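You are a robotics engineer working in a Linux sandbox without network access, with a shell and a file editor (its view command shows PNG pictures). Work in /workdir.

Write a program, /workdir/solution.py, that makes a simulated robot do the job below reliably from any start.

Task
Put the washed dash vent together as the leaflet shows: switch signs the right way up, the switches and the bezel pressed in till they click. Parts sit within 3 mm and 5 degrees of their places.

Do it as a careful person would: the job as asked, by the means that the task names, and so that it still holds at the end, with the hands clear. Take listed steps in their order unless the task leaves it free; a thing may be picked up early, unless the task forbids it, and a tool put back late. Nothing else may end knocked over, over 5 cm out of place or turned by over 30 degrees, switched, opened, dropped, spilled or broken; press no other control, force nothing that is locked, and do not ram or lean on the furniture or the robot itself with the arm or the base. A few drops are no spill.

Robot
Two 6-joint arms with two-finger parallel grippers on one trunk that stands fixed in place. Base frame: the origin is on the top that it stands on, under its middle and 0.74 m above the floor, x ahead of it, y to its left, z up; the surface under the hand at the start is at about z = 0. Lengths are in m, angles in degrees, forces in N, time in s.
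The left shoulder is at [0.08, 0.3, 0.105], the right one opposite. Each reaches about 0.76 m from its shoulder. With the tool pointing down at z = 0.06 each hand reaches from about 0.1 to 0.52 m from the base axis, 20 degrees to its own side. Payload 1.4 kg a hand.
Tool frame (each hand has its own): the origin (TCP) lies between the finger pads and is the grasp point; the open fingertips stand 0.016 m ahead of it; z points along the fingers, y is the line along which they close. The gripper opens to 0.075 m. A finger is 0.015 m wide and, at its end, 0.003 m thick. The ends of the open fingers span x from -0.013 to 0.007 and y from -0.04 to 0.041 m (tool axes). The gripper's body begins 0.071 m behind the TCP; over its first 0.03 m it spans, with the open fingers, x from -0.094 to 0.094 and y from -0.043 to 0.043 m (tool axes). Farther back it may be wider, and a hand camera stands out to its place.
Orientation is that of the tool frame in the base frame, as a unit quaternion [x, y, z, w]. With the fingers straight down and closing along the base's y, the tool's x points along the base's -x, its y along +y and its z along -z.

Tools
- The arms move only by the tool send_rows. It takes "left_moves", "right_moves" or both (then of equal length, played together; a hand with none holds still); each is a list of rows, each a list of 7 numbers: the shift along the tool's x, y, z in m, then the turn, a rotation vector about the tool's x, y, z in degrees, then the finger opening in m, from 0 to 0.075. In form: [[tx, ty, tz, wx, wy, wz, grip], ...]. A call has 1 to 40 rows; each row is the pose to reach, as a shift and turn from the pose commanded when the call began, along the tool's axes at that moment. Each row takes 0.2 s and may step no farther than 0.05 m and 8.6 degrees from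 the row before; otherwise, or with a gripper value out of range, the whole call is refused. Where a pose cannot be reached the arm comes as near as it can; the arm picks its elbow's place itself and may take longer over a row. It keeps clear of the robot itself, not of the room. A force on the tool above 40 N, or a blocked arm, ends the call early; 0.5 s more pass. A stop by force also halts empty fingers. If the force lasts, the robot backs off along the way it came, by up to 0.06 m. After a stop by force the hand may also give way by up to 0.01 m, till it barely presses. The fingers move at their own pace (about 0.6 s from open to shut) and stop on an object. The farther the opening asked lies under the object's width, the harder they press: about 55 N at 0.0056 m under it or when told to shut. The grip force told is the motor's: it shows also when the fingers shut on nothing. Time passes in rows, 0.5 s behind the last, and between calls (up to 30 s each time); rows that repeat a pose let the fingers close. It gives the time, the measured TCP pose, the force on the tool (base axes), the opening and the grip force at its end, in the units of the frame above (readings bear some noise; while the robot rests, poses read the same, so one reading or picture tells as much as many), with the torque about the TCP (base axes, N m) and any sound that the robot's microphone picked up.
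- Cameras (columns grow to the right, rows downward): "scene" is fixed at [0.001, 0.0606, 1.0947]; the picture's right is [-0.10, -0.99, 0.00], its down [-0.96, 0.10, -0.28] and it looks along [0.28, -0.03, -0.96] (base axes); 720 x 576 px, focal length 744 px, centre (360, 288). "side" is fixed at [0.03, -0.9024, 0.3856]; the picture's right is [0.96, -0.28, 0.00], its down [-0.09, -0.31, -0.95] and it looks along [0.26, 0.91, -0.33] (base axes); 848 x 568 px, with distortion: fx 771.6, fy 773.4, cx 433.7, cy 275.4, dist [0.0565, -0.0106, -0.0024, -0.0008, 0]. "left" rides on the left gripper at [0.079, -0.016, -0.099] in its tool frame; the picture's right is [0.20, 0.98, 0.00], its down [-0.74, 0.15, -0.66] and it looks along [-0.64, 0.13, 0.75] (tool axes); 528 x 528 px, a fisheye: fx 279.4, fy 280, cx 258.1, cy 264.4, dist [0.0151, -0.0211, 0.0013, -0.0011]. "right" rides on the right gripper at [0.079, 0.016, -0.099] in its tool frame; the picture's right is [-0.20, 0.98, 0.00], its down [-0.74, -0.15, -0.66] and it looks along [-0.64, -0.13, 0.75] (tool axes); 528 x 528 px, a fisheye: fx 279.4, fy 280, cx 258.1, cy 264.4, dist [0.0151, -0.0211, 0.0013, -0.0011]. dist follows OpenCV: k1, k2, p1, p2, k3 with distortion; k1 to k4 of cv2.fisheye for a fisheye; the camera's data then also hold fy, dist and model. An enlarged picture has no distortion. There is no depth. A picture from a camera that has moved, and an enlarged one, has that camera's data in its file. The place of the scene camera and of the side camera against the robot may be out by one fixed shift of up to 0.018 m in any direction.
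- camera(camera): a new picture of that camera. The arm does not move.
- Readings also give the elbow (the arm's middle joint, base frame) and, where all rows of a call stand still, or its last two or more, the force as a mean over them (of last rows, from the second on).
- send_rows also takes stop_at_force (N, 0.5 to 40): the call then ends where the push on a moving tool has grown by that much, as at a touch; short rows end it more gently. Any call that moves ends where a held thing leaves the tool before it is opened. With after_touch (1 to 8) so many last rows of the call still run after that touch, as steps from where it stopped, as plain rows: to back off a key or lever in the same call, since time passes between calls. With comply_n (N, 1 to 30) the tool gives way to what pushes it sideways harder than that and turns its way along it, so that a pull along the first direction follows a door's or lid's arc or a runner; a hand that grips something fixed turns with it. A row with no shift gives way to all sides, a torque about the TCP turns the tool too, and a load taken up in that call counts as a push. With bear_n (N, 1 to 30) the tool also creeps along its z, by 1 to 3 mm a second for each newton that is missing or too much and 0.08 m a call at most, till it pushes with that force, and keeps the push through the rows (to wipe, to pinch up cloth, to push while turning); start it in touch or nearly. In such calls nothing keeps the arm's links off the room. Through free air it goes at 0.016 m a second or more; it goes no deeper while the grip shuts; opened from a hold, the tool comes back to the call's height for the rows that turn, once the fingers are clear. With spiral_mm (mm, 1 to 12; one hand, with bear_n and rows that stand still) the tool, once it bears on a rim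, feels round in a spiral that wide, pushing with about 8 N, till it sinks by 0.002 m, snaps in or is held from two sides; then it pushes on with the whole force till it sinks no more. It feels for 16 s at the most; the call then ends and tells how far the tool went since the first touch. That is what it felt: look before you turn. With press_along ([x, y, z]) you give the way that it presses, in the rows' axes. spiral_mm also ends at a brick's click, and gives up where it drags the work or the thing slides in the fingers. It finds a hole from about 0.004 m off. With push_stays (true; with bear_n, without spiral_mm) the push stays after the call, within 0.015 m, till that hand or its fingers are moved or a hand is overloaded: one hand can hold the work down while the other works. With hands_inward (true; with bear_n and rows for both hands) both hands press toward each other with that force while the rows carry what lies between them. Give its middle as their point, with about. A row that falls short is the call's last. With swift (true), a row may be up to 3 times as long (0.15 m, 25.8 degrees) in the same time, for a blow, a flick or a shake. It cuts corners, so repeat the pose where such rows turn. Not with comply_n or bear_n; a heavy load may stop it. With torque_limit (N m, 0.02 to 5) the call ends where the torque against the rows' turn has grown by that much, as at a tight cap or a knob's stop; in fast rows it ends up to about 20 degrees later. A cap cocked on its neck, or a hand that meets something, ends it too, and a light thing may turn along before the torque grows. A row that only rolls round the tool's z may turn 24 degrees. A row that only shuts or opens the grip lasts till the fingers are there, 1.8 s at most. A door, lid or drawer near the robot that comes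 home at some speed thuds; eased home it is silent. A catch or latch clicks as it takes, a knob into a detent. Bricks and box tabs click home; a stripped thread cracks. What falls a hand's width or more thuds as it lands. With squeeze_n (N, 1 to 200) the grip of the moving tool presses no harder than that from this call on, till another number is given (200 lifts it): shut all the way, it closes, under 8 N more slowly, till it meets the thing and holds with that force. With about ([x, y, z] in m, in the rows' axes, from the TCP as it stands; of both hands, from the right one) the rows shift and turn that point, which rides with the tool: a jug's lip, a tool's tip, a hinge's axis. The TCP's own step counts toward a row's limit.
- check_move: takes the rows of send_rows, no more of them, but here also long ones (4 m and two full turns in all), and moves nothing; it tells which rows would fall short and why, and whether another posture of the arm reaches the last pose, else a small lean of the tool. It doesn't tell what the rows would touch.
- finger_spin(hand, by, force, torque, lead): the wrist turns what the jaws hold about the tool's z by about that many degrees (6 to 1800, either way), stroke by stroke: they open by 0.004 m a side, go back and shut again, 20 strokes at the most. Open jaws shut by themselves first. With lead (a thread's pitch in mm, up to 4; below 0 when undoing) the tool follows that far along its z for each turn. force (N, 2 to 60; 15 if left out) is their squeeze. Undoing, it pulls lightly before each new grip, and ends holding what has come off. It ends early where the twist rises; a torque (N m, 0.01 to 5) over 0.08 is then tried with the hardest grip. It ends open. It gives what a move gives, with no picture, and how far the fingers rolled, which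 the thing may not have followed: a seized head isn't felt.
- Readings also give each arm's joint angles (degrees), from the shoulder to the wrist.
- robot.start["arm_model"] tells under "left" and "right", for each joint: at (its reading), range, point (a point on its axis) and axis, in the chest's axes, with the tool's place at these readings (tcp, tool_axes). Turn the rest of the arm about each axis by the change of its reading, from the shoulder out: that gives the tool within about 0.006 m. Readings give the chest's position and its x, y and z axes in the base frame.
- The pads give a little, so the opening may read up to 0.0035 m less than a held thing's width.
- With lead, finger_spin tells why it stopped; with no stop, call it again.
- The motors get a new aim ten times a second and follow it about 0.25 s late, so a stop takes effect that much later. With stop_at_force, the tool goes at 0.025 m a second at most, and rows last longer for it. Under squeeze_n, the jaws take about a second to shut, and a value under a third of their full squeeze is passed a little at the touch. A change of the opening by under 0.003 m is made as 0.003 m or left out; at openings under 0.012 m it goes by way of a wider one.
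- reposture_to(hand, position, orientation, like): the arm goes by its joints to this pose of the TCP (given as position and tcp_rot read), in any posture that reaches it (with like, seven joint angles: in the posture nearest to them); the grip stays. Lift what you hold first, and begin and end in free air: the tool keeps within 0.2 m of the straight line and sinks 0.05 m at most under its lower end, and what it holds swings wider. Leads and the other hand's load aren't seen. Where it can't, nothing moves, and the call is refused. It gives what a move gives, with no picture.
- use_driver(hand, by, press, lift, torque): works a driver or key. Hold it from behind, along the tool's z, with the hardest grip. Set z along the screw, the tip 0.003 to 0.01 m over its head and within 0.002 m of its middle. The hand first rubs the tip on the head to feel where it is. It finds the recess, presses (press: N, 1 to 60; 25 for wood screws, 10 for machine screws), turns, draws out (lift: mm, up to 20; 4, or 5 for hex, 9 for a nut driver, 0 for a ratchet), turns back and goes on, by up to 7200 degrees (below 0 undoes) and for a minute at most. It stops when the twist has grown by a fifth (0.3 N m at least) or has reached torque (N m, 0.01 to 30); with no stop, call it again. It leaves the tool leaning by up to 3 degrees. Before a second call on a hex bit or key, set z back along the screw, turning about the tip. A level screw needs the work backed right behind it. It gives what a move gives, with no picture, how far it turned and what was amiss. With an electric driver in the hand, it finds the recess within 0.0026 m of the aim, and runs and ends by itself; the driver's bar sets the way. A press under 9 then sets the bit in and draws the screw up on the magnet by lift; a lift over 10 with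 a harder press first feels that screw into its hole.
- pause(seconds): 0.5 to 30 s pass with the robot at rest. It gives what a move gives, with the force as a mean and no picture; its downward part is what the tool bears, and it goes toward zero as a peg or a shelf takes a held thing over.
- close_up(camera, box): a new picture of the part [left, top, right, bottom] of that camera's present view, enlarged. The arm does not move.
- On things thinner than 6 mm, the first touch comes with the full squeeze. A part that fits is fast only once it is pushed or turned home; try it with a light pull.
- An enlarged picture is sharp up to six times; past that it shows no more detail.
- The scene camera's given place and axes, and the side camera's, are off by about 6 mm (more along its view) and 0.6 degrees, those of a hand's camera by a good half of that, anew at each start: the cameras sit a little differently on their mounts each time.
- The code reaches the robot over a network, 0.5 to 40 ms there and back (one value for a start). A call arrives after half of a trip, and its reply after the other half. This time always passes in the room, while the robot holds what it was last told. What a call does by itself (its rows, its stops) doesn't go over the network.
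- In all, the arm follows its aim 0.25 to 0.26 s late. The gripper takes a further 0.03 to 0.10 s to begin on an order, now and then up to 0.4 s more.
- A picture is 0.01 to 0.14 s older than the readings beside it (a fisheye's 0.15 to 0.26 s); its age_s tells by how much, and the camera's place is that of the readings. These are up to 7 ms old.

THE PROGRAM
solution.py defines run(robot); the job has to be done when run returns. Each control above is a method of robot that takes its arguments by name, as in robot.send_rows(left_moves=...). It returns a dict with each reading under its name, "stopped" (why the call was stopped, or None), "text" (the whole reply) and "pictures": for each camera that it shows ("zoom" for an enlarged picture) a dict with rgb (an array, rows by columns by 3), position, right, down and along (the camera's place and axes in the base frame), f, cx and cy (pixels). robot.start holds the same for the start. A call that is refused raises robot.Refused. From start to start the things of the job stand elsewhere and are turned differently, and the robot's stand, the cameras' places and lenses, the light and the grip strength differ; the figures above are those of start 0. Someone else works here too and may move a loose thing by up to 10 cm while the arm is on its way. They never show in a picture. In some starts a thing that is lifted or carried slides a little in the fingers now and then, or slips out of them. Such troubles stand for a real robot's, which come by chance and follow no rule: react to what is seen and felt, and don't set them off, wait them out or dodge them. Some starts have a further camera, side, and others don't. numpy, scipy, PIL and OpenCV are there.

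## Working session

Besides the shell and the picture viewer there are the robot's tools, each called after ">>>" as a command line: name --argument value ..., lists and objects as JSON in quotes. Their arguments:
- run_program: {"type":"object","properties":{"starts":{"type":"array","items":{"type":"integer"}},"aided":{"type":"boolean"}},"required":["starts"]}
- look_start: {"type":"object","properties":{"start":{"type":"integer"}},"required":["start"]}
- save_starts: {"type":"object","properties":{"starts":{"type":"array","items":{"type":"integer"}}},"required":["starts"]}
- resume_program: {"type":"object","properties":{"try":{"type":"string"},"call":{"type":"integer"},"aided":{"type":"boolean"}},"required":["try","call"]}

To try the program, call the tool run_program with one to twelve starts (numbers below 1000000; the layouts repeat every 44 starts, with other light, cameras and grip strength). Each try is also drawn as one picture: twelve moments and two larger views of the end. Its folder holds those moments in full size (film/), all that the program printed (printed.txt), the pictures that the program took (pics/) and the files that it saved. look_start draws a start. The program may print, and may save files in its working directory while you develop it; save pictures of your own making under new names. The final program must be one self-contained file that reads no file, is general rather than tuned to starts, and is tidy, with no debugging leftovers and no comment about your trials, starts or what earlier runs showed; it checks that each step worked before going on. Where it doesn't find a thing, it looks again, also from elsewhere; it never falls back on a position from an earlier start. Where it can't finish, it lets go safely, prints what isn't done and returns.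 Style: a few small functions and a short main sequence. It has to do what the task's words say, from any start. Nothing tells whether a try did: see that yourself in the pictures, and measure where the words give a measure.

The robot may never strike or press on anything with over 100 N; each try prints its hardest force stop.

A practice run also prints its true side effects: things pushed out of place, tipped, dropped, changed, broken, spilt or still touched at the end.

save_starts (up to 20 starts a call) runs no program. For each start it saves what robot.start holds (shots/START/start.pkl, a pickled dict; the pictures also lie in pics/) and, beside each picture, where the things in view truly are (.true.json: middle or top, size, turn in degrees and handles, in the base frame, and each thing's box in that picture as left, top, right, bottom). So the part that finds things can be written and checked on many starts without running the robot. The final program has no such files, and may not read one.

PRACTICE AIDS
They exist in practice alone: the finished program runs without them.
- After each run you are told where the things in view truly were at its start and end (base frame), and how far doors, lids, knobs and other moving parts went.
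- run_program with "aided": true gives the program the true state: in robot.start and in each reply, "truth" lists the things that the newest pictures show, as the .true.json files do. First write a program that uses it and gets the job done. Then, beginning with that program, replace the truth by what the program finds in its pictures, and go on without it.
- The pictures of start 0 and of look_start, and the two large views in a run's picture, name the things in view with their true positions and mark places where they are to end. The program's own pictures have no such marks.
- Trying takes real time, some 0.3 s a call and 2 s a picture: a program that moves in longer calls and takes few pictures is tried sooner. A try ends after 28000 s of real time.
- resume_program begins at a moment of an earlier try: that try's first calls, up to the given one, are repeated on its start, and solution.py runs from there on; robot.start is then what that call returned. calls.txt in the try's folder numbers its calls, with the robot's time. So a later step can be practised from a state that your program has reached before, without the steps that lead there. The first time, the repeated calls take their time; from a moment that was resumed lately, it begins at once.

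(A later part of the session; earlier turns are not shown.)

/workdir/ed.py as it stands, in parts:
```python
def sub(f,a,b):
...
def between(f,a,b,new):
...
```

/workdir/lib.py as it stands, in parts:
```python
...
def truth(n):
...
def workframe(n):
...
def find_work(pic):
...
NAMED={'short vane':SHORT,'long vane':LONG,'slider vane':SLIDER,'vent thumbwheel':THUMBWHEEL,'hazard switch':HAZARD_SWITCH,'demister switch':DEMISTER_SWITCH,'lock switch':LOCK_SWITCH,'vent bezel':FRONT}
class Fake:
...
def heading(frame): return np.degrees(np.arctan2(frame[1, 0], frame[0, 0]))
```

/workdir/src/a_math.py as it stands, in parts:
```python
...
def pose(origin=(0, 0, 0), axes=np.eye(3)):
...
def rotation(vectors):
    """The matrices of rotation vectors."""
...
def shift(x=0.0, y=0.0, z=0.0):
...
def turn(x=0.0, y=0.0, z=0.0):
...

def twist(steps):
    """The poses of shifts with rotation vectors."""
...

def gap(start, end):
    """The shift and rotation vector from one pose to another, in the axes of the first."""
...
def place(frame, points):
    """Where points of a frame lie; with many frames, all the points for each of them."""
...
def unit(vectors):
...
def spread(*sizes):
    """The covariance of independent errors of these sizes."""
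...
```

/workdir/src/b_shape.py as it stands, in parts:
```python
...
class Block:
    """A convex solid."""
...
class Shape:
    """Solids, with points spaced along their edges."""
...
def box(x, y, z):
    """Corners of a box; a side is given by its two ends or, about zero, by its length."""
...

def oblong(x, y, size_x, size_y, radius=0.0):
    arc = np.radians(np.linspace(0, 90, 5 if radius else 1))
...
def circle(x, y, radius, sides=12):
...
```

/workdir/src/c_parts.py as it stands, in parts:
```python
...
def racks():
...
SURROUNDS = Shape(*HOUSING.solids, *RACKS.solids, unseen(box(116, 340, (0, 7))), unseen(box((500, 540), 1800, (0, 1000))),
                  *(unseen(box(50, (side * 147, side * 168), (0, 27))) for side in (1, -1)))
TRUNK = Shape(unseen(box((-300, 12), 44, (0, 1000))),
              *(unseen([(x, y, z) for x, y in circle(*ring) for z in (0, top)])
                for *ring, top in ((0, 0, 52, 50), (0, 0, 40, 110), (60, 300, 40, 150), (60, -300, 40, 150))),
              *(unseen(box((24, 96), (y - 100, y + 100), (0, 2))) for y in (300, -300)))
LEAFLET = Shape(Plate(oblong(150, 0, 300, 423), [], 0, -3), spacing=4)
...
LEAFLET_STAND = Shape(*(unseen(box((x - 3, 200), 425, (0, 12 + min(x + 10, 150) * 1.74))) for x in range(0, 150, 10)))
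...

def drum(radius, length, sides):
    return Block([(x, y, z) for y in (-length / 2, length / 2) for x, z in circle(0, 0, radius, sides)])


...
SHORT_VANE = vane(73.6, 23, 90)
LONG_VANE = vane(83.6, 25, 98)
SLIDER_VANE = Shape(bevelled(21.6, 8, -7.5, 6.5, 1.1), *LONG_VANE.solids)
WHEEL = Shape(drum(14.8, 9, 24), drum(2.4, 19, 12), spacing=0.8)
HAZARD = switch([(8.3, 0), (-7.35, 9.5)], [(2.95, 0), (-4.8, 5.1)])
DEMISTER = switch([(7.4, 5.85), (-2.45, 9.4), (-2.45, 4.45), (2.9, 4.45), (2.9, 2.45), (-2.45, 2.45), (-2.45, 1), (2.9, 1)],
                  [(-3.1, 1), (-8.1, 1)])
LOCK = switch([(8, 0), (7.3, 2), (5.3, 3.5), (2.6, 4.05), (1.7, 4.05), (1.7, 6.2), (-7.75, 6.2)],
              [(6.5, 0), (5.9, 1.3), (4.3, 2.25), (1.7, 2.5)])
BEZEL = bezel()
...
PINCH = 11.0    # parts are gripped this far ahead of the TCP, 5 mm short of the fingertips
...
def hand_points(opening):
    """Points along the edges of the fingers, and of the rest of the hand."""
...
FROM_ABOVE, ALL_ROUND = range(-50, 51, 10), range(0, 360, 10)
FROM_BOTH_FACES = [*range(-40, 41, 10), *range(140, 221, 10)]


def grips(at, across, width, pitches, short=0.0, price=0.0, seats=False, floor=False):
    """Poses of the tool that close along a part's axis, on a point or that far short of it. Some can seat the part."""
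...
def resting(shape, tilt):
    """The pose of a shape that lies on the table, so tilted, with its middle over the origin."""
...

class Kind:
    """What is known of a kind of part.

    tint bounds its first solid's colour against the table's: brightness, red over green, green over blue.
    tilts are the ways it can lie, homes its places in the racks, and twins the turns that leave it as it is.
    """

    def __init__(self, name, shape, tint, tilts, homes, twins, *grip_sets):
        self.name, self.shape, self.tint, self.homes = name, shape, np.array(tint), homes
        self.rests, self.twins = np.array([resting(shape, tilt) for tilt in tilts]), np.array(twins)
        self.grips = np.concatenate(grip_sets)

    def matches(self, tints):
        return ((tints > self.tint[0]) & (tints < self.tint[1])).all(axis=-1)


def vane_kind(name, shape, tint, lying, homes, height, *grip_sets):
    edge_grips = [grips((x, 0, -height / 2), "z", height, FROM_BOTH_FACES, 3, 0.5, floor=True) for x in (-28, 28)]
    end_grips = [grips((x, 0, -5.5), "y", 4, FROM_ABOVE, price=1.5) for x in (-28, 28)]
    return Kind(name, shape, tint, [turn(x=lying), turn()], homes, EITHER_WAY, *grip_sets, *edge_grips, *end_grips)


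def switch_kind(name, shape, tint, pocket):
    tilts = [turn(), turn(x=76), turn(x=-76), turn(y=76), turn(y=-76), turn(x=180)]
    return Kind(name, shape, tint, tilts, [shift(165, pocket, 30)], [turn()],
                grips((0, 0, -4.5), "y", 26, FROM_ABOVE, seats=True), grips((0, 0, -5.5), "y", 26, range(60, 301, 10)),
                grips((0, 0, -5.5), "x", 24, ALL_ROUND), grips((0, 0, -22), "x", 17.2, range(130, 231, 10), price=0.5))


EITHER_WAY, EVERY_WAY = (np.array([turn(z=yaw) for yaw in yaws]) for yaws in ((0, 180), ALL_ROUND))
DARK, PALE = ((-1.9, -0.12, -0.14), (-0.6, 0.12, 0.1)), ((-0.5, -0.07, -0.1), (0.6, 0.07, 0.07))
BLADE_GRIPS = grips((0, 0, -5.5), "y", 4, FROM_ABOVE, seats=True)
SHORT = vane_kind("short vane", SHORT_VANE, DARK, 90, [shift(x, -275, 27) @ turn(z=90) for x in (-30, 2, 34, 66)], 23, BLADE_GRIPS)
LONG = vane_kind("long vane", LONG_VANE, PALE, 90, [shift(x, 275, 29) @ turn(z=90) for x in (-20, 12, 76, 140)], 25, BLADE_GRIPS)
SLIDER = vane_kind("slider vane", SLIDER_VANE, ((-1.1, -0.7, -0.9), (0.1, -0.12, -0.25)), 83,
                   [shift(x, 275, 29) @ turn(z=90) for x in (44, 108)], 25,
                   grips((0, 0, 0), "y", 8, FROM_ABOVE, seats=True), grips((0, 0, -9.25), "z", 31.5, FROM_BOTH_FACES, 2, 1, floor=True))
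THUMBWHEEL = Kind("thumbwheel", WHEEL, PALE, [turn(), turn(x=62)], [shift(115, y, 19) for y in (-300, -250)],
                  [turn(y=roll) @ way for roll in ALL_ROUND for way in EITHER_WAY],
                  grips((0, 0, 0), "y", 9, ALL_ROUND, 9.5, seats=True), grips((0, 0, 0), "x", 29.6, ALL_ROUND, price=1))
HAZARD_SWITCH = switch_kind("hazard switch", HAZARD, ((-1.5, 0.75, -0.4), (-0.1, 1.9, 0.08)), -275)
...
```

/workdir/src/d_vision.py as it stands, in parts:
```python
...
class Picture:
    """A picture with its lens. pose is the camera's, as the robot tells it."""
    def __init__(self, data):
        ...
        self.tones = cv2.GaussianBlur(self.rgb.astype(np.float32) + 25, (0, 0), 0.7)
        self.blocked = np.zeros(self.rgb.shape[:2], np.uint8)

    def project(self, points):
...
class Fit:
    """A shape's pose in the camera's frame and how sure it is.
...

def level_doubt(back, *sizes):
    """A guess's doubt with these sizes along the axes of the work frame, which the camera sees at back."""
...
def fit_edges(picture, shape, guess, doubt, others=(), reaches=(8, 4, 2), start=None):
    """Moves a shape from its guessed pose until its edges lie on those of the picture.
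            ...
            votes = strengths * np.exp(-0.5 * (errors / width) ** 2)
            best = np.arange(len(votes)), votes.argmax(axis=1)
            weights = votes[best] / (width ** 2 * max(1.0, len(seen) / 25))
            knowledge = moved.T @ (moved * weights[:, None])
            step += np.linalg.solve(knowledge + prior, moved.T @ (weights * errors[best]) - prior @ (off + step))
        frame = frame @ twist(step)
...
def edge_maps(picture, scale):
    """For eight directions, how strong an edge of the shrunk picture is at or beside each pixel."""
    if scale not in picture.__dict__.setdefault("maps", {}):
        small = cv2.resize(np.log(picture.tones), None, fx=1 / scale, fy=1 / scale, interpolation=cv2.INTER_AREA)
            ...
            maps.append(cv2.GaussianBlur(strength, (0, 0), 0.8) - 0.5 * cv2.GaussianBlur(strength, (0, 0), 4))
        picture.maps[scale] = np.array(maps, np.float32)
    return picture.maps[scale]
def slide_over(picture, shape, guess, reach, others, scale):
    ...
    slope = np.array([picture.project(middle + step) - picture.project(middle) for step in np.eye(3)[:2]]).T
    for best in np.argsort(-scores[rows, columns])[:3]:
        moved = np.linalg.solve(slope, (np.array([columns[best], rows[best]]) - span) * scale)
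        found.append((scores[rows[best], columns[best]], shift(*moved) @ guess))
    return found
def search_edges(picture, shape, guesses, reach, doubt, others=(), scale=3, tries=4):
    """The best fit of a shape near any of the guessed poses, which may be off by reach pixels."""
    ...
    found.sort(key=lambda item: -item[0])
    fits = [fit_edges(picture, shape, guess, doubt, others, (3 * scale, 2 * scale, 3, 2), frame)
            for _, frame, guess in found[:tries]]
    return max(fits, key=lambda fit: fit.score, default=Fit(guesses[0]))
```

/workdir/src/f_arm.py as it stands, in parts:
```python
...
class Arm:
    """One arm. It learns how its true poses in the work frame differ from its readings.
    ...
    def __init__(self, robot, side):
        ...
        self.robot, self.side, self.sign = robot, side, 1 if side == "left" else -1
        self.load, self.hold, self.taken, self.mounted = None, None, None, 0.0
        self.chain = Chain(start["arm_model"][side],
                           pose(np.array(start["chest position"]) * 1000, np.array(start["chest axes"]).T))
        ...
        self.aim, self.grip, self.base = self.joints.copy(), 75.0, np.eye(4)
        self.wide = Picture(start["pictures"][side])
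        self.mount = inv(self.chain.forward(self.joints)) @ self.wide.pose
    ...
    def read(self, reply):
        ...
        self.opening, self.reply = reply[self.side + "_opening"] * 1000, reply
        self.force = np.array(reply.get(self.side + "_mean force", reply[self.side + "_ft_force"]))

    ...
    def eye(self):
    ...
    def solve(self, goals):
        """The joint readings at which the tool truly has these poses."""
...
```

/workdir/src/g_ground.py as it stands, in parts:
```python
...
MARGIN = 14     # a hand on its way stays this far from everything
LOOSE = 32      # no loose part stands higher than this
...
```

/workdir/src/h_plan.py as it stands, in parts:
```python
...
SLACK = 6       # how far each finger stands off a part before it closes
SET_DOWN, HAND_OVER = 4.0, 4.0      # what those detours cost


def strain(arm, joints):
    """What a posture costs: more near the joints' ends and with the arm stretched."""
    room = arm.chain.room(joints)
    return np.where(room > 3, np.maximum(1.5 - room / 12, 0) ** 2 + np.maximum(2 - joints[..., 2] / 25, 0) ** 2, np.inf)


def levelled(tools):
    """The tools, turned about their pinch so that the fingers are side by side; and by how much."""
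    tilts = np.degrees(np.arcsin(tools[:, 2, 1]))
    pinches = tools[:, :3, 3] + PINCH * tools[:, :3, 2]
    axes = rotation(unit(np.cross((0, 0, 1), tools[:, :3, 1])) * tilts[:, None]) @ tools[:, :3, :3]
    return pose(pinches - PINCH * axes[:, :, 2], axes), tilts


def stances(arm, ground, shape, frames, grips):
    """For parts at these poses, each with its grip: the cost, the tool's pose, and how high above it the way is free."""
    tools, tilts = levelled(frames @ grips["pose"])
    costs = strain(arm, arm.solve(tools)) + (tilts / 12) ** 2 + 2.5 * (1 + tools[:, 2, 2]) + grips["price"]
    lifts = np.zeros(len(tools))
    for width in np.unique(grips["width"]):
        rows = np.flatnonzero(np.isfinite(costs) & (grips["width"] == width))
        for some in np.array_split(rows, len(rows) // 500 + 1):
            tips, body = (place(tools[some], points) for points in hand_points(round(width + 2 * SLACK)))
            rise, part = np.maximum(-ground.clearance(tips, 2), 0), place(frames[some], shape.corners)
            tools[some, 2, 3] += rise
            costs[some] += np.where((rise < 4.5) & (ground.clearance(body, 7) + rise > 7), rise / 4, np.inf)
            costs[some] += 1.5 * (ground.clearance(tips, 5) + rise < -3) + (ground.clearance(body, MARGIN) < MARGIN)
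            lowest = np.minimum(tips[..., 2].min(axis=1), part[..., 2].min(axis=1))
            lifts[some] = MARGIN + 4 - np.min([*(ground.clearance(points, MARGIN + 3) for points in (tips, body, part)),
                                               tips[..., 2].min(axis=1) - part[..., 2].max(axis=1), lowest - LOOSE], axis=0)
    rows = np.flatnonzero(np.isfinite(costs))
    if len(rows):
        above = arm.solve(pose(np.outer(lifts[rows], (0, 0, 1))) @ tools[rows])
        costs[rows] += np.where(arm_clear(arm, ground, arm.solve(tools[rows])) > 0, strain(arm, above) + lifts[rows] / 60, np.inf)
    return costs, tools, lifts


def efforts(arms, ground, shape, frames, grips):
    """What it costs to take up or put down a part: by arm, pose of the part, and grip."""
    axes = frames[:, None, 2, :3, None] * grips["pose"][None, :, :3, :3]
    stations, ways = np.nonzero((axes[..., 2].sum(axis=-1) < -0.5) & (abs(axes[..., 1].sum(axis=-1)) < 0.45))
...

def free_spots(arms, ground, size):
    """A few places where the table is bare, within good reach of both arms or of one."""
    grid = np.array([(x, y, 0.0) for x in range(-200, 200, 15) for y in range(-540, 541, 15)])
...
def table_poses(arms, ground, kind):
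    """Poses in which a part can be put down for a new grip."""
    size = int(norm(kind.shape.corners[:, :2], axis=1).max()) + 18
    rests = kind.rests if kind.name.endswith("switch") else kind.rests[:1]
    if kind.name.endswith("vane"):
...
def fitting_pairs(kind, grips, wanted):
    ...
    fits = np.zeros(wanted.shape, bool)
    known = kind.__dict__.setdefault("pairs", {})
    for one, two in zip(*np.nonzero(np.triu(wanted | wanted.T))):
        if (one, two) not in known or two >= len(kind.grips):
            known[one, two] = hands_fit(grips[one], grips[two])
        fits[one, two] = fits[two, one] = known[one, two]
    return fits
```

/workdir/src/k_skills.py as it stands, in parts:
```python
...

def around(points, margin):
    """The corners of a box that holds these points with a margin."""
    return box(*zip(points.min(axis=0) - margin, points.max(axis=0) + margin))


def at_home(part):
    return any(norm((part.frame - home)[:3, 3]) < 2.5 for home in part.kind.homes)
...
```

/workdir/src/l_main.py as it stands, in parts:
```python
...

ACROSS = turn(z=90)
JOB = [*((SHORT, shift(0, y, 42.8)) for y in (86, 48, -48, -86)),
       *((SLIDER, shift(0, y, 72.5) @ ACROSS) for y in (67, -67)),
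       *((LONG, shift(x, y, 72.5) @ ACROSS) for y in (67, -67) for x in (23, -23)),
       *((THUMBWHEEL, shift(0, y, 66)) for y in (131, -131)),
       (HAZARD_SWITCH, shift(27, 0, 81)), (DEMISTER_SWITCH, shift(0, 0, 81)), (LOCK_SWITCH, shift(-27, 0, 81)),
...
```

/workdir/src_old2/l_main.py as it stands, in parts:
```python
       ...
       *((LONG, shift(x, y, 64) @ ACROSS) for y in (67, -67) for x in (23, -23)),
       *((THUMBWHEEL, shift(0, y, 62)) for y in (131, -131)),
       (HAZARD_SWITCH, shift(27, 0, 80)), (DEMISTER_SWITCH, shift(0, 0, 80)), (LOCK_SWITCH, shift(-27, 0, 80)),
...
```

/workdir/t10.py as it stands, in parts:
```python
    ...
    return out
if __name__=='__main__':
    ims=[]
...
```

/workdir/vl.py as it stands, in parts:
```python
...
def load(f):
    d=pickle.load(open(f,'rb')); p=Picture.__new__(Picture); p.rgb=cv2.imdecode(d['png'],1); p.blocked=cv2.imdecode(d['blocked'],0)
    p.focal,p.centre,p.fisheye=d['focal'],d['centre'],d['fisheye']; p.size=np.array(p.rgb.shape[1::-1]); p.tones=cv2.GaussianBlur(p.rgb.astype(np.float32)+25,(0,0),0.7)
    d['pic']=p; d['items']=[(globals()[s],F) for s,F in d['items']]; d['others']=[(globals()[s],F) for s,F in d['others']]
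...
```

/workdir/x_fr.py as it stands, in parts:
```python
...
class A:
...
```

```bash
cd /workdir && python3 - <<'EOF'
from ed import *
# ---- parts
sub('c_parts.py','''def drum(radius, length, sides):
    return Block([(x, y, z) for y in (-length / 2, length / 2) for x, z in circle(0, 0, radius, sides)])
''','''def drum(sides, *sizes):
    """A round body along y, from the radius and the length of each of its steps."""
    return Block([(x, y, z) for radius, length in sizes for y in (-length / 2, length / 2) for x, z in circle(0, 0, radius, sides)])
''')
sub('c_parts.py','WHEEL = Shape(drum(14.8, 9, 24), drum(2.4, 19, 12), spacing=0.8)','WHEEL = Shape(drum(24, (14.9, 7.4), (14.1, 9)), drum(12, (2.4, 18.4)), spacing=0.8)')
between('c_parts.py','class Kind:',None,'''class Kind:
    """What is known of a kind of part.

    tint bounds its first solid's colour against the table's: brightness, red over green, green over blue.
    tilts are the ways it can lie, the usual one first, and homes its places in the racks.
    twins are the turns that leave it as it is, and guises those that leave its outline so.
    travel is how far it goes down from the mouth of its place; push is the opening of the fingers that press it home.
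    """

    def __init__(self, name, shape, tint, tilts, homes, grip_sets, travel, twins=EITHER_WAY, guises=ONE_WAY, push=None):
        self.name, self.shape, self.tint, self.homes = name, shape, np.array(tint), homes
        self.travel, self.twins, self.guises, self.push = travel, np.array(twins), guises, push
        self.rests, self.grips = np.array([resting(shape, tilt) for tilt in tilts]), np.concatenate(grip_sets)
        self.radius = norm(shape.corners[:, :2], axis=1).max()
        self.yaws = yaws(np.arange(0, 360, min(10, 250 / self.radius)))
        self.fitting = {}

    def matches(self, tints):
        return ((tints > self.tint[0]) & (tints < self.tint[1])).all(axis=-1)


def vane_kind(name, shape, tint, lying, homes, height, travel, *grip_sets):
    edge_grips = [grips((x, 0, -height / 2), "z", height, FROM_BOTH_FACES, 3, 0.5, floor=True) for x in (-28, 28)]
    end_grips = [grips((x, 0, -5.5), "y", 4, FROM_ABOVE, price=1.5) for x in (-28, 28)]
    return Kind(name, shape, tint, [turn(x=lying), turn()], [shift(*home) @ ACROSS for home in homes],
                [*grip_sets, *edge_grips, *end_grips], travel)


def switch_kind(name, shape, tint, pocket):
    tilts = [turn(), turn(x=76), turn(x=-76), turn(y=76), turn(y=-76), turn(x=180)]
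    grip_sets = [grips((0, 0, -4.5), "y", 26, FROM_ABOVE, seats=True), grips((0, 0, -5.5), "y", 26, range(60, 301, 10)),
                 grips((0, 0, -5.5), "x", 24, ALL_ROUND), grips((0, 0, -22), "x", 17.2, range(130, 231, 10), price=0.5)]
    return Kind(name, shape, tint, tilts, [shift(165, pocket, 30)], grip_sets, 15, ONE_WAY, yaws((0, 90, 180, 270)), push=0)


DARK, PALE = ((-1.9, -0.12, -0.14), (-0.6, 0.12, 0.1)), ((-0.5, -0.07, -0.1), (0.6, 0.07, 0.07))
BLADE_GRIPS = grips((0, 0, -5.5), "y", 4, FROM_ABOVE, seats=True)
SHORT = vane_kind("short vane", SHORT_VANE, DARK, 90, [(x, -275, 27) for x in (-30, 2, 34, 66)], 23, 35.2, BLADE_GRIPS)
LONG = vane_kind("long vane", LONG_VANE, PALE, 90, [(x, 275, 29) for x in (-20, 12, 76, 140)], 25, 7.5, BLADE_GRIPS)
SLIDER = vane_kind("slider vane", SLIDER_VANE, ((-1.1, -0.7, -0.9), (0.1, -0.12, -0.25)), 83, [(x, 275, 29) for x in (44, 108)], 25, 7.5,
                   grips((0, 0, 0), "y", 8, FROM_ABOVE, seats=True), grips((0, 0, -9.25), "z", 31.5, FROM_BOTH_FACES, 2, 1, floor=True))
THUMBWHEEL = Kind("thumbwheel", WHEEL, PALE, [turn(), turn(x=64), turn(x=90)], [shift(115, y, 19) for y in (-300, -250)],
                  [grips((0, 0, 0), "y", 9, ALL_ROUND, 9.5, seats=True), grips((0, 0, 0), "x", 29.6, ALL_ROUND, price=1)], 21,
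                  [turn(y=roll) @ way for roll in ALL_ROUND for way in EITHER_WAY])
HAZARD_SWITCH = switch_kind("hazard switch", HAZARD, ((-1.5, 0.75, -0.4), (-0.1, 1.9, 0.08)), -275)
DEMISTER_SWITCH = switch_kind("demister switch", DEMISTER, ((-1.1, 0.1, 0.66), (0, 0.42, 2.4)), -327)
LOCK_SWITCH = switch_kind("lock switch", LOCK, DARK, -223)
FRONT = Kind("bezel", BEZEL, ((-1.3, 0.3, 0), (-0.1, 0.8, 0.45)), [turn()], [],
             [grips((0, 0, 0), "y", 46, range(-40, 41, 10), seats=True)], 9.5, push=33)
KINDS = [FRONT, SLIDER, HAZARD_SWITCH, DEMISTER_SWITCH, SHORT, LOCK_SWITCH, LONG, THUMBWHEEL]


class Part:
    """A part, and where it was last seen. It counts as seated from when it is let go in its place."""

    def __init__(self, kind, frame):
        self.kind, self.shape, self.frame, self.score = kind, kind.shape, frame, 0.0
        self.sighted, self.seated, self.clicked, self.failures = False, False, False, 0

    def corners(self):
        return place(self.frame, self.shape.corners)

    def at_home(self):
        return any(norm((self.frame - home)[:3, 3]) < 3 for home in self.kind.homes)

    def on_housing(self):
        return (abs(self.corners().mean(axis=0)[:2]) < (50, 147)).all()

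    def is_near(self, frame, distance, angle):
        offs = gap(frame @ self.kind.twins, self.frame)
        return norm(offs[0, :3]) < distance and norm(offs[:, 3:], axis=1).min() < angle

    def move(self, frame):
        """Takes the part to be at a pose, or at the twin of it that is nearest to where it was."""
        twins = frame @ self.kind.twins
        self.frame = twins[norm(gap(self.frame, twins)[:, 3:], axis=1).argmin()]
''')
sub('c_parts.py','''FROM_BOTH_FACES = [*range(-40, 41, 10), *range(140, 221, 10)]
''','''FROM_BOTH_FACES = [*range(-40, 41, 10), *range(140, 221, 10)]
ONE_WAY, EITHER_WAY, EVERY_WAY, ACROSS = yaws([0]), yaws((0, 180)), yaws(ALL_ROUND), turn(z=90)
''')
sub('a_math.py','''def twist(steps):''','''def yaws(angles):
    """Turns about z."""
    return pose(axes=rotation(np.outer(angles, (0, 0, 1))))


def twist(steps):''')
sub('b_shape.py','''def oblong(''','''def around(points, margin):
    """The corners of a box that holds these points with a margin."""
    return box(*zip(points.min(axis=0) - margin, points.max(axis=0) + margin))


def oblong(''')
# ---- vision
sub('d_vision.py','''        self.blocked = np.zeros(self.rgb.shape[:2], np.uint8)
''','''        self.blocked, self.maps = np.zeros(self.rgb.shape[:2], np.uint8), {}
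''')
sub('d_vision.py','picture.__dict__.setdefault("maps", {})','picture.maps')
sub('d_vision.py','''    fits = [fit_edges(picture, shape, guess, doubt, others, (3 * scale, 2 * scale, 3, 2), frame)
            for _, frame, guess in found[:tries]]
    return max(fits, key=lambda fit: fit.score, default=Fit(guesses[0]))''','''    return best([fit_edges(picture, shape, guess, doubt, others, (3 * scale, 2 * scale, 3, 2), frame)
                 for _, frame, guess in found[:tries]] or [Fit(guesses[0])])''')
sub('d_vision.py','''def level_doubt(''','''def best(finds):
    return max(finds, key=lambda find: find.score)


def level_doubt(''')
sub('d_vision.py','''            best = np.arange(len(votes)), votes.argmax(axis=1)
            weights = votes[best] /''','''            chosen = np.arange(len(votes)), votes.argmax(axis=1)
            weights = votes[chosen] /''')
sub('d_vision.py','errors[best]','errors[chosen]')
sub('d_vision.py','''    for best in np.argsort(-scores[rows, columns])[:3]:
        moved = np.linalg.solve(slope, (np.array([columns[best], rows[best]]) - span) * scale)
        found.append((scores[rows[best], columns[best]], shift(*moved) @ guess))''','''    for peak in np.argsort(-scores[rows, columns])[:3]:
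        moved = np.linalg.solve(slope, (np.array([columns[peak], rows[peak]]) - span) * scale)
        found.append((scores[rows[peak], columns[peak]], shift(*moved) @ guess))''')
# ---- arm
sub('f_arm.py','''        self.load, self.hold, self.taken, self.mounted = None, None, None, 0.0
''','''        self.load, self.hold, self.taken = None, None, None     # the part in hand, its grip now and as it was taken
        self.mounted, self.clicked, self.shunned = 0.0, False, []
''')
sub('f_arm.py','''        self.force = np.array(''','''        self.clicked |= any(sound in str(reply.get("heard")) for sound in ("snap", "click"))
        self.force = np.array(''')
# ---- planner
sub('h_plan.py','''SET_DOWN, HAND_OVER = 4.0, 4.0      # what those detours cost
''','''SET_DOWN, HAND_OVER = 4.0, 4.0      # what those detours cost
SQUARE = [(0, 0)]       # how a hand may lean and turn off its grip; the part comes into line as the fingers close
SKEWED = list(itertools.product((0, 12, -12, 22, -22), (0, 20, -20)))
''')
between('h_plan.py','def strain(','def free_spots(','''def strain(arm, joints):
    """What a posture costs: more near the joints' ends, stretched, folded, across the trunk, or where it has failed."""
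    room, swing, elbow = arm.chain.room(joints), joints[..., 0], joints[..., 2]
    excess = np.maximum([2 - room / 9, 2 - elbow / 25, (elbow - 130) / 10, (swing - 65) / 10], 0)
    shunned = sum(3 * np.exp(-(norm(joints - posture, axis=-1) / 30) ** 2) for posture in arm.shunned)
    return np.where(room > 3, (excess ** 2).sum(axis=0) + shunned, np.inf)


def levelled(tools, lean, yaw):
    """The tools, turned about their pinch so that the fingers are side by side but for a skew; and their former tilts."""
    tilts = np.degrees(np.arcsin(np.clip(tools[:, 2, 1], -1, 1)))
    pinches = tools[:, :3, 3] + PINCH * tools[:, :3, 2]
    axes = rotation((0, 0, yaw)) @ rotation(unit(np.cross((0, 0, 1), tools[:, :3, 1])) * (tilts[:, None] + lean)) @ tools[:, :3, :3]
    return pose(pinches - PINCH * axes[:, :, 2], axes), tilts


def stances(arm, ground, shape, frames, grips, lean=0, yaw=0):
    """For parts at these poses, each with its grip: the cost, the tool's pose, and how high above it the way is free."""
    tools, tilts = levelled(frames @ grips["pose"], lean, yaw)
    costs = strain(arm, arm.solve(tools)) + ((tilts + lean) / 12) ** 2 + 2.5 * (1 + tools[:, 2, 2]) + grips["price"]
    costs += np.where(grips["floor"] & (lean != 0), np.inf, (abs(lean) + abs(yaw)) / 8)
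    lifts = np.zeros(len(tools))
    for width in np.unique(grips["width"]):
        rows = np.flatnonzero(np.isfinite(costs) & (grips["width"] == width))
        for some in np.array_split(rows, len(rows) // 500 + 1):
            tips, body = (place(tools[some], points) for points in hand_points(round(width + 2 * SLACK)))
            rise, part = np.maximum(-ground.clearance(tips, 2), 0), place(frames[some], shape.corners)
            tools[some, 2, 3] += rise
            costs[some] += np.where((rise < 4.5) & (ground.clearance(body, 7) + rise > 7), rise / 4, np.inf)
            costs[some] += 1.5 * (ground.clearance(tips, 5) + rise < -3) + (ground.clearance(body, MARGIN) < MARGIN)
            lowest = np.minimum(tips[..., 2].min(axis=1), part[..., 2].min(axis=1))
            lifts[some] = MARGIN + 4 - np.min([*(ground.clearance(points, MARGIN + 3) for points in (tips, body, part)),
                                               tips[..., 2].min(axis=1) - part[..., 2].max(axis=1), lowest - LOOSE], axis=0)
    lifts = np.minimum(lifts, 125)
    rows = np.flatnonzero(np.isfinite(costs))
    if len(rows):
        above = arm.solve(pose(np.outer(lifts[rows], (0, 0, 1))) @ tools[rows])
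        costs[rows] += np.where(arm_clear(arm, ground, arm.solve(tools[rows])) > 0, strain(arm, above) + lifts[rows] / 60, np.inf)
    return costs, tools, lifts


def efforts(arms, ground, shape, frames, grips, skews=SQUARE):
    """What it costs to take up or put down a part: by arm, pose of the part, and grip."""
    axes = frames[:, None, 2, :3, None] * grips["pose"][None, :, :3, :3]
    stations, ways = np.nonzero((axes[..., 2].sum(axis=-1) < -0.5) & (abs(axes[..., 1].sum(axis=-1)) < 0.5))
    costs = np.full((2, len(frames), len(grips)), np.inf)
    for number, arm in enumerate(arms if len(ways) else ()):
        costs[number, stations, ways] = np.min([stances(arm, ground, shape, frames[stations], grips[ways], *skew)[0] for skew in skews], axis=0)
    return costs


''')
sub('h_plan.py','''    size = int(norm(kind.shape.corners[:, :2], axis=1).max()) + 18
''','')
sub('h_plan.py','free_spots(arms, ground, size)\n                     for','free_spots(arms, ground, int(kind.radius) + 18)\n                     for')
sub('h_plan.py','''    known = kind.__dict__.setdefault("pairs", {})
''','')
sub('h_plan.py','''        if (one, two) not in known or two >= len(kind.grips):
            known[one, two] = hands_fit(grips[one], grips[two])
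        fits[one, two] = fits[two, one] = known[one, two]''','''        if (one, two) not in kind.fitting or two >= len(kind.grips):
            kind.fitting[one, two] = hands_fit(grips[one], grips[two])
        fits[one, two] = fits[two, one] = kind.fitting[one, two]''')
EOF
sed -i 's/p.tones=cv2.GaussianBlur/p.maps={}; p.tones=cv2.GaussianBlur/' vl.py
cat > t22.py <<'EOF'
from lib import *
import lib
def true_parts(n):
    W=workframe(n); out=[]
    for t in truth(n):
        if 'centre' not in t or t['name'] not in NAMED: continue
        k=NAMED[t['name']]; c=place(inv(W),np.array(t['centre'])*1000); tilt=t['tilt']
        yaw=t['yaw']+(90 if 'switch' in k.name or k is FRONT or k is THUMBWHEEL else 0)
        if k is THUMBWHEEL: tilt=0 if c[2]>13 else 64
        T=turn(z=yaw)@turn(x=tilt if tilt<90 or k is not SLIDER else 83); cs=k.shape.corners; mid=(cs.max(0)+cs.min(0))/2
        F=shift(*c)@T@shift(*-mid); low=place(F,cs)[:,2].min()
        if low<1.5: F=shift(z=-low)@F
        out.append(Part(k,F))
    return out
def leaflet(n):
    f='shots/%d/leaf.pkl'%n
    if os.path.exists(f): return pickle.load(open(f,'rb'))
    p=Picture(Fake(n).start['pictures']['scene']); F=find_work(p).frame
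    g=search_edges(p,LEAFLET,[F@shift(260,y,2)@turn(z=a)@turn(y=-60) for y in (-30,90) for a in range(-16,17,4)],60,spread(50,80,50,10,5,10),scale=2,tries=6)
    P=inv(F)@g.frame; P=shift(*P[:2,3])@turn(z=heading(P)); pickle.dump(P,open(f,'wb')); return P
def setup(n):
    r=Fake(n); arms=[Arm(r,s) for s in ('left','right')]; W=workframe(n)
    for a in arms: a.base=inv(W); a.joints=PARKED.copy(); a.aim=PARKED.copy()
    return arms,true_parts(n),[(SURROUNDS,np.eye(4)),(TRUNK,inv(W)),(LEAFLET_STAND,leaflet(n))]
if __name__=='__main__':
  for n in map(int,sys.argv[1:]):
    arms,parts,fixed=setup(n); out='%2d '%n; t0=time.time(); left=list(parts)
    for k,seat in JOB:
            part=next((p for p in left if p.kind is k),None)
            if part is None: out+='?? '; continue
            left.remove(part)
            g=Ground(fixed+[(p.shape,p.frame) for p in parts if p is not part]); s=k.name[:2]+':'; holder=None
            if k in(SHORT,LONG): part.frame=seat; continue
            try:
                for it in range(6):
                    if holder is None: starts=efforts(arms,g,k.shape,part.frame[None],k.grips,SKEWED)[:,0]
                    st=plan(arms,g,part,k.grips,starts,shift(z=k.travel)@seat@k.twins)
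                    if holder is None:
                        R=[stances(st.arm,g,k.shape,part.frame[None],np.array([st.grip]),*sk) for sk in SKEWED]; i=np.argmin([r[0][0] for r in R]); c,T,l=R[i]
                        s+='%s%.0f%s'%(st.arm.side[0].upper(),c[0],SKEWED[i] if i else '')
                        st.arm.grip=st.arm.opening=st.grip['width']+12
                        q=st.arm.solve(shift(z=l[0])@T[0]); route(st.arm,arms[1-arms.index(st.arm)],Ground(fixed+[(p.shape,p.frame) for p in parts]),q)
                    if st.action=='seat': s+='>%.0f'%stances(st.arm,g,k.shape,st.frame[None],np.array([st.grip]))[0][0]; break
                    if st.action=='table': s+='t'; part.frame=st.frame; holder=None
                    else:
                        s+='h'; holder=1-arms.index(st.arm); starts=np.full((2,len(k.grips)),np.inf); starts[holder,[i for i,x in enumerate(k.grips) if x==st.next_grip][0]]=0
            except Setback as e: s+='!!'+str(e)[:12]+str(part.frame[:2,3].round())
            part.frame=seat; out+=s+' '
    print(out,'%.0fs'%(time.time()-t0),flush=True)
EOF
python3 - <<'EOF'
from ed import *
sub('l_main.py','ACROSS = turn(z=90)\n',''); sub('l_main.py','shift(0, y, 66)','shift(0, y, 62)')
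EOF
(python3 t22.py $(seq 0 2 33) > p_a.txt 2>&1 &  python3 t22.py $(seq 1 2 33) > p_b.txt 2>&1; wait); cat p_a.txt p_b.txt | sort -n
```

```text
 0 sl:L2h>1 sl:L3h>1 th:L2>1 th:R5>1 ha:R6(-12, 20)>1 de:R1>5 lo:R1>1 be:L1>0  13s
 1 sl:L2h>1 sl:L2h>1 th:R1>5 th:R1>1 ha:R1tR1>1 de:R1>1 lo:R1>1 be:L1>0  12s
 2 sl:L2h>1 sl:L2h>1 th:R1>1 th:R2>1 ha:R1>1 de:R1>1 lo:R6(-12, -20)>3 be:R1>0  7s
 3 sl:R5h>1 sl:L2h>1 th:R1>1 th:R2>1 ha:R1>1 de:R3(-12, 0)>1 lo:R1>1 be:R1>0  5s
 4 sl:L2h>1 sl:R14(0, 20)h>1 th:R1h>1 th:R4>1 ha:R3>1 de:R1>1 lo:R6(-12, 20)>1 be:L1>0  8s
 5 sl:L4h>1 sl:L4h>1 th:R5(12, 0)>5 th:R1>1 ha:R1>1 de:R1>1 lo:R1>1 be:L1>0  5s
 6 sl:R1>1 sl:L4h>1 th:R1>1 th:R1>1 ha:R6(12, -20)>1 de:R1tR1>1 lo:R4(0, -20)>2 be:R1>0  8s
 7 sl:L2h>1 sl:L5h>1 th:R1>5 th:R1>1 ha:R4(12, 0)>2 de:R2tR1>1 lo:R1>1 be:L2>0  11s
 8 sl:L2h>1 sl:L5h>1 th:R1>5 th:R4h>1 ha:R1>1 de:R1tR1>1 lo:R1>5 be:L1>0  14s
 9 sl:L2h>1 sl:L1>1 th:L7(12, 0)>1 th:L1>1 ha:R1>1 de:R1>1 lo:R1tR1>1 be:L3(12, 0)>0  9s
10 sl:L2h>1 sl:L5h>1 th:L6>1 th:R3>1 ha:R1>1 de:R2>1 lo:R3(0, 20)>1 be:L1>0  5s
11 sl:L2h>1 sl:L1>1 th:R5(0, 20)h>1 th:R1>1 ha:R1tR1>1 de:R1>1 lo:R3>5 be:L1>0  8s
12 sl:L2h>1 sl:L4h>1 th:L11(-12, 0)>1 th:R7(-12, 0)>1 ha:R1>2 de:R1>3 lo:L3(12, 0)>1 be:L1>0  6s
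13 sl:L8(0, 20)h>1 sl:L2h>1 th:L4>1 th:R1>1 ha:R1>1 de:R1>1 lo:R1>1 be:L1>0  5s
14 sl:L2h>1 sl:L3h>1 th:R7(12, 0)>1 th:R1>1 ha:R1>1 de:R3(-12, 0)>1 lo:R1tR3>1 be:R1>0  6s
15 sl:R5h>1 sl:L2h>1 th:L9(0, -20)>1 th:R1>1 ha:R5(0, 20)>2 de:R2>1 lo:R1>1 be:L1>0  7s
16 sl:L3>1 sl:L3h>1 th:R1>1 th:R5(0, 20)>1 ha:R2>1 de:R1tR1>1 lo:R1>1 be:R1>0  6s
17 sl:L5h>1 sl:L4h>1 th:R5(-12, 0)>1 th:R3>1 ha:R1tR2>1 de:R4(-12, 0)tR1>1 lo:R6(12, -20)>1 be:R1>0  12s
18 sl:!!no grip gets[  4. 181.] sl:!!no grip gets[190. 250.] th:L3>1 th:R1>1 ha:R1>1 de:R4(12, 0)>1 lo:R1tR1>1 be:L2>0  6s
19 sl:L3h>1 sl:L15(0, -20)h>1 th:R1>5 th:R1>1 ha:R4(-12, 0)>1 de:R3(-12, 0)>2 lo:R1>1 be:L1>0  6s
20 sl:L1>1 sl:L2h>1 th:R1>1 th:R1>1 ha:R1>1 de:R1>1 lo:R1tR1>1 be:R1>0  6s
21 sl:L2h>1 sl:L6h>1 th:L5>1 th:R1>1 ha:R1tR1>1 de:R3(0, -20)>2 lo:R1>1 be:L1>0  9s
22 sl:L2h>1 sl:L2h>1 th:L5>1 th:R1>1 ha:R1tR1>1 de:R1>1 lo:R2>1 be:L1>0  7s
23 sl:L3h>1 sl:L7(0, -20)h>1 th:R8(0, -20)>1 th:R5(12, 0)>1 ha:R1tR1>1 de:R1tL2>1 lo:R1>1 be:R1>0  10s
24 sl:L6h>1 sl:L2h>1 th:R1>5 th:R2>1 ha:R1>1 de:R2>1 lo:R1>1 be:L2>0  8s
25 sl:R3>1 sl:L2h>1 th:R1>1 th:R1>1 ha:R1>1 de:R1tR1>1 lo:R3(-12, 0)>1 be:R1>0  6s
26 sl:L12(0, -20)h>1 sl:L2h>1 th:R1>5 th:R5(-12, 0)>1 ha:R4(12, 0)>1 de:R1tR1>1 lo:R1>1 be:L1>0  11s
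27 sl:L2h>1 sl:L4h>1 th:R1h>1 th:R1>1 ha:R1>1 de:R1>1 lo:R4(12, 0)>1 be:L2>0  8s
28 sl:L5h>1 sl:L6h>1 th:L5(0, -20)>1 th:R1>1 ha:R7(-12, 20)>1 de:R1>1 lo:R1tR1>1 be:L1>0  9s
29 sl:R5(0, 20)h>1 sl:L7h>1 th:R1h>1 th:R1>1 ha:R1>1 de:R1tR1>1 lo:R2>1 be:L1>0  9s
30 sl:L10h>1 sl:L2h>1 th:R1>5 th:R2>1 ha:R1>1 de:R1>1 lo:R1>5 be:L1>0  10s
31 sl:L2h>1 sl:L2h>1 th:R1>1 th:R1>1 ha:R6(-12, 0)tR1>1 de:R1>1 lo:R1tR1>1 be:R1>0  9s
32 sl:L2h>1 sl:L3h>1 th:L4>1 th:R3(-12, 0)>1 ha:R1>2 de:R1tL1>1 lo:R1tL2>1 be:L1>0  9s
33 sl:R5hh>1 sl:L2h>1 th:R1>5 th:R5>1 ha:R1>1 de:R6(-12, 20)>1 lo:R4(12, 0)>1 be:L1>0  8s
```

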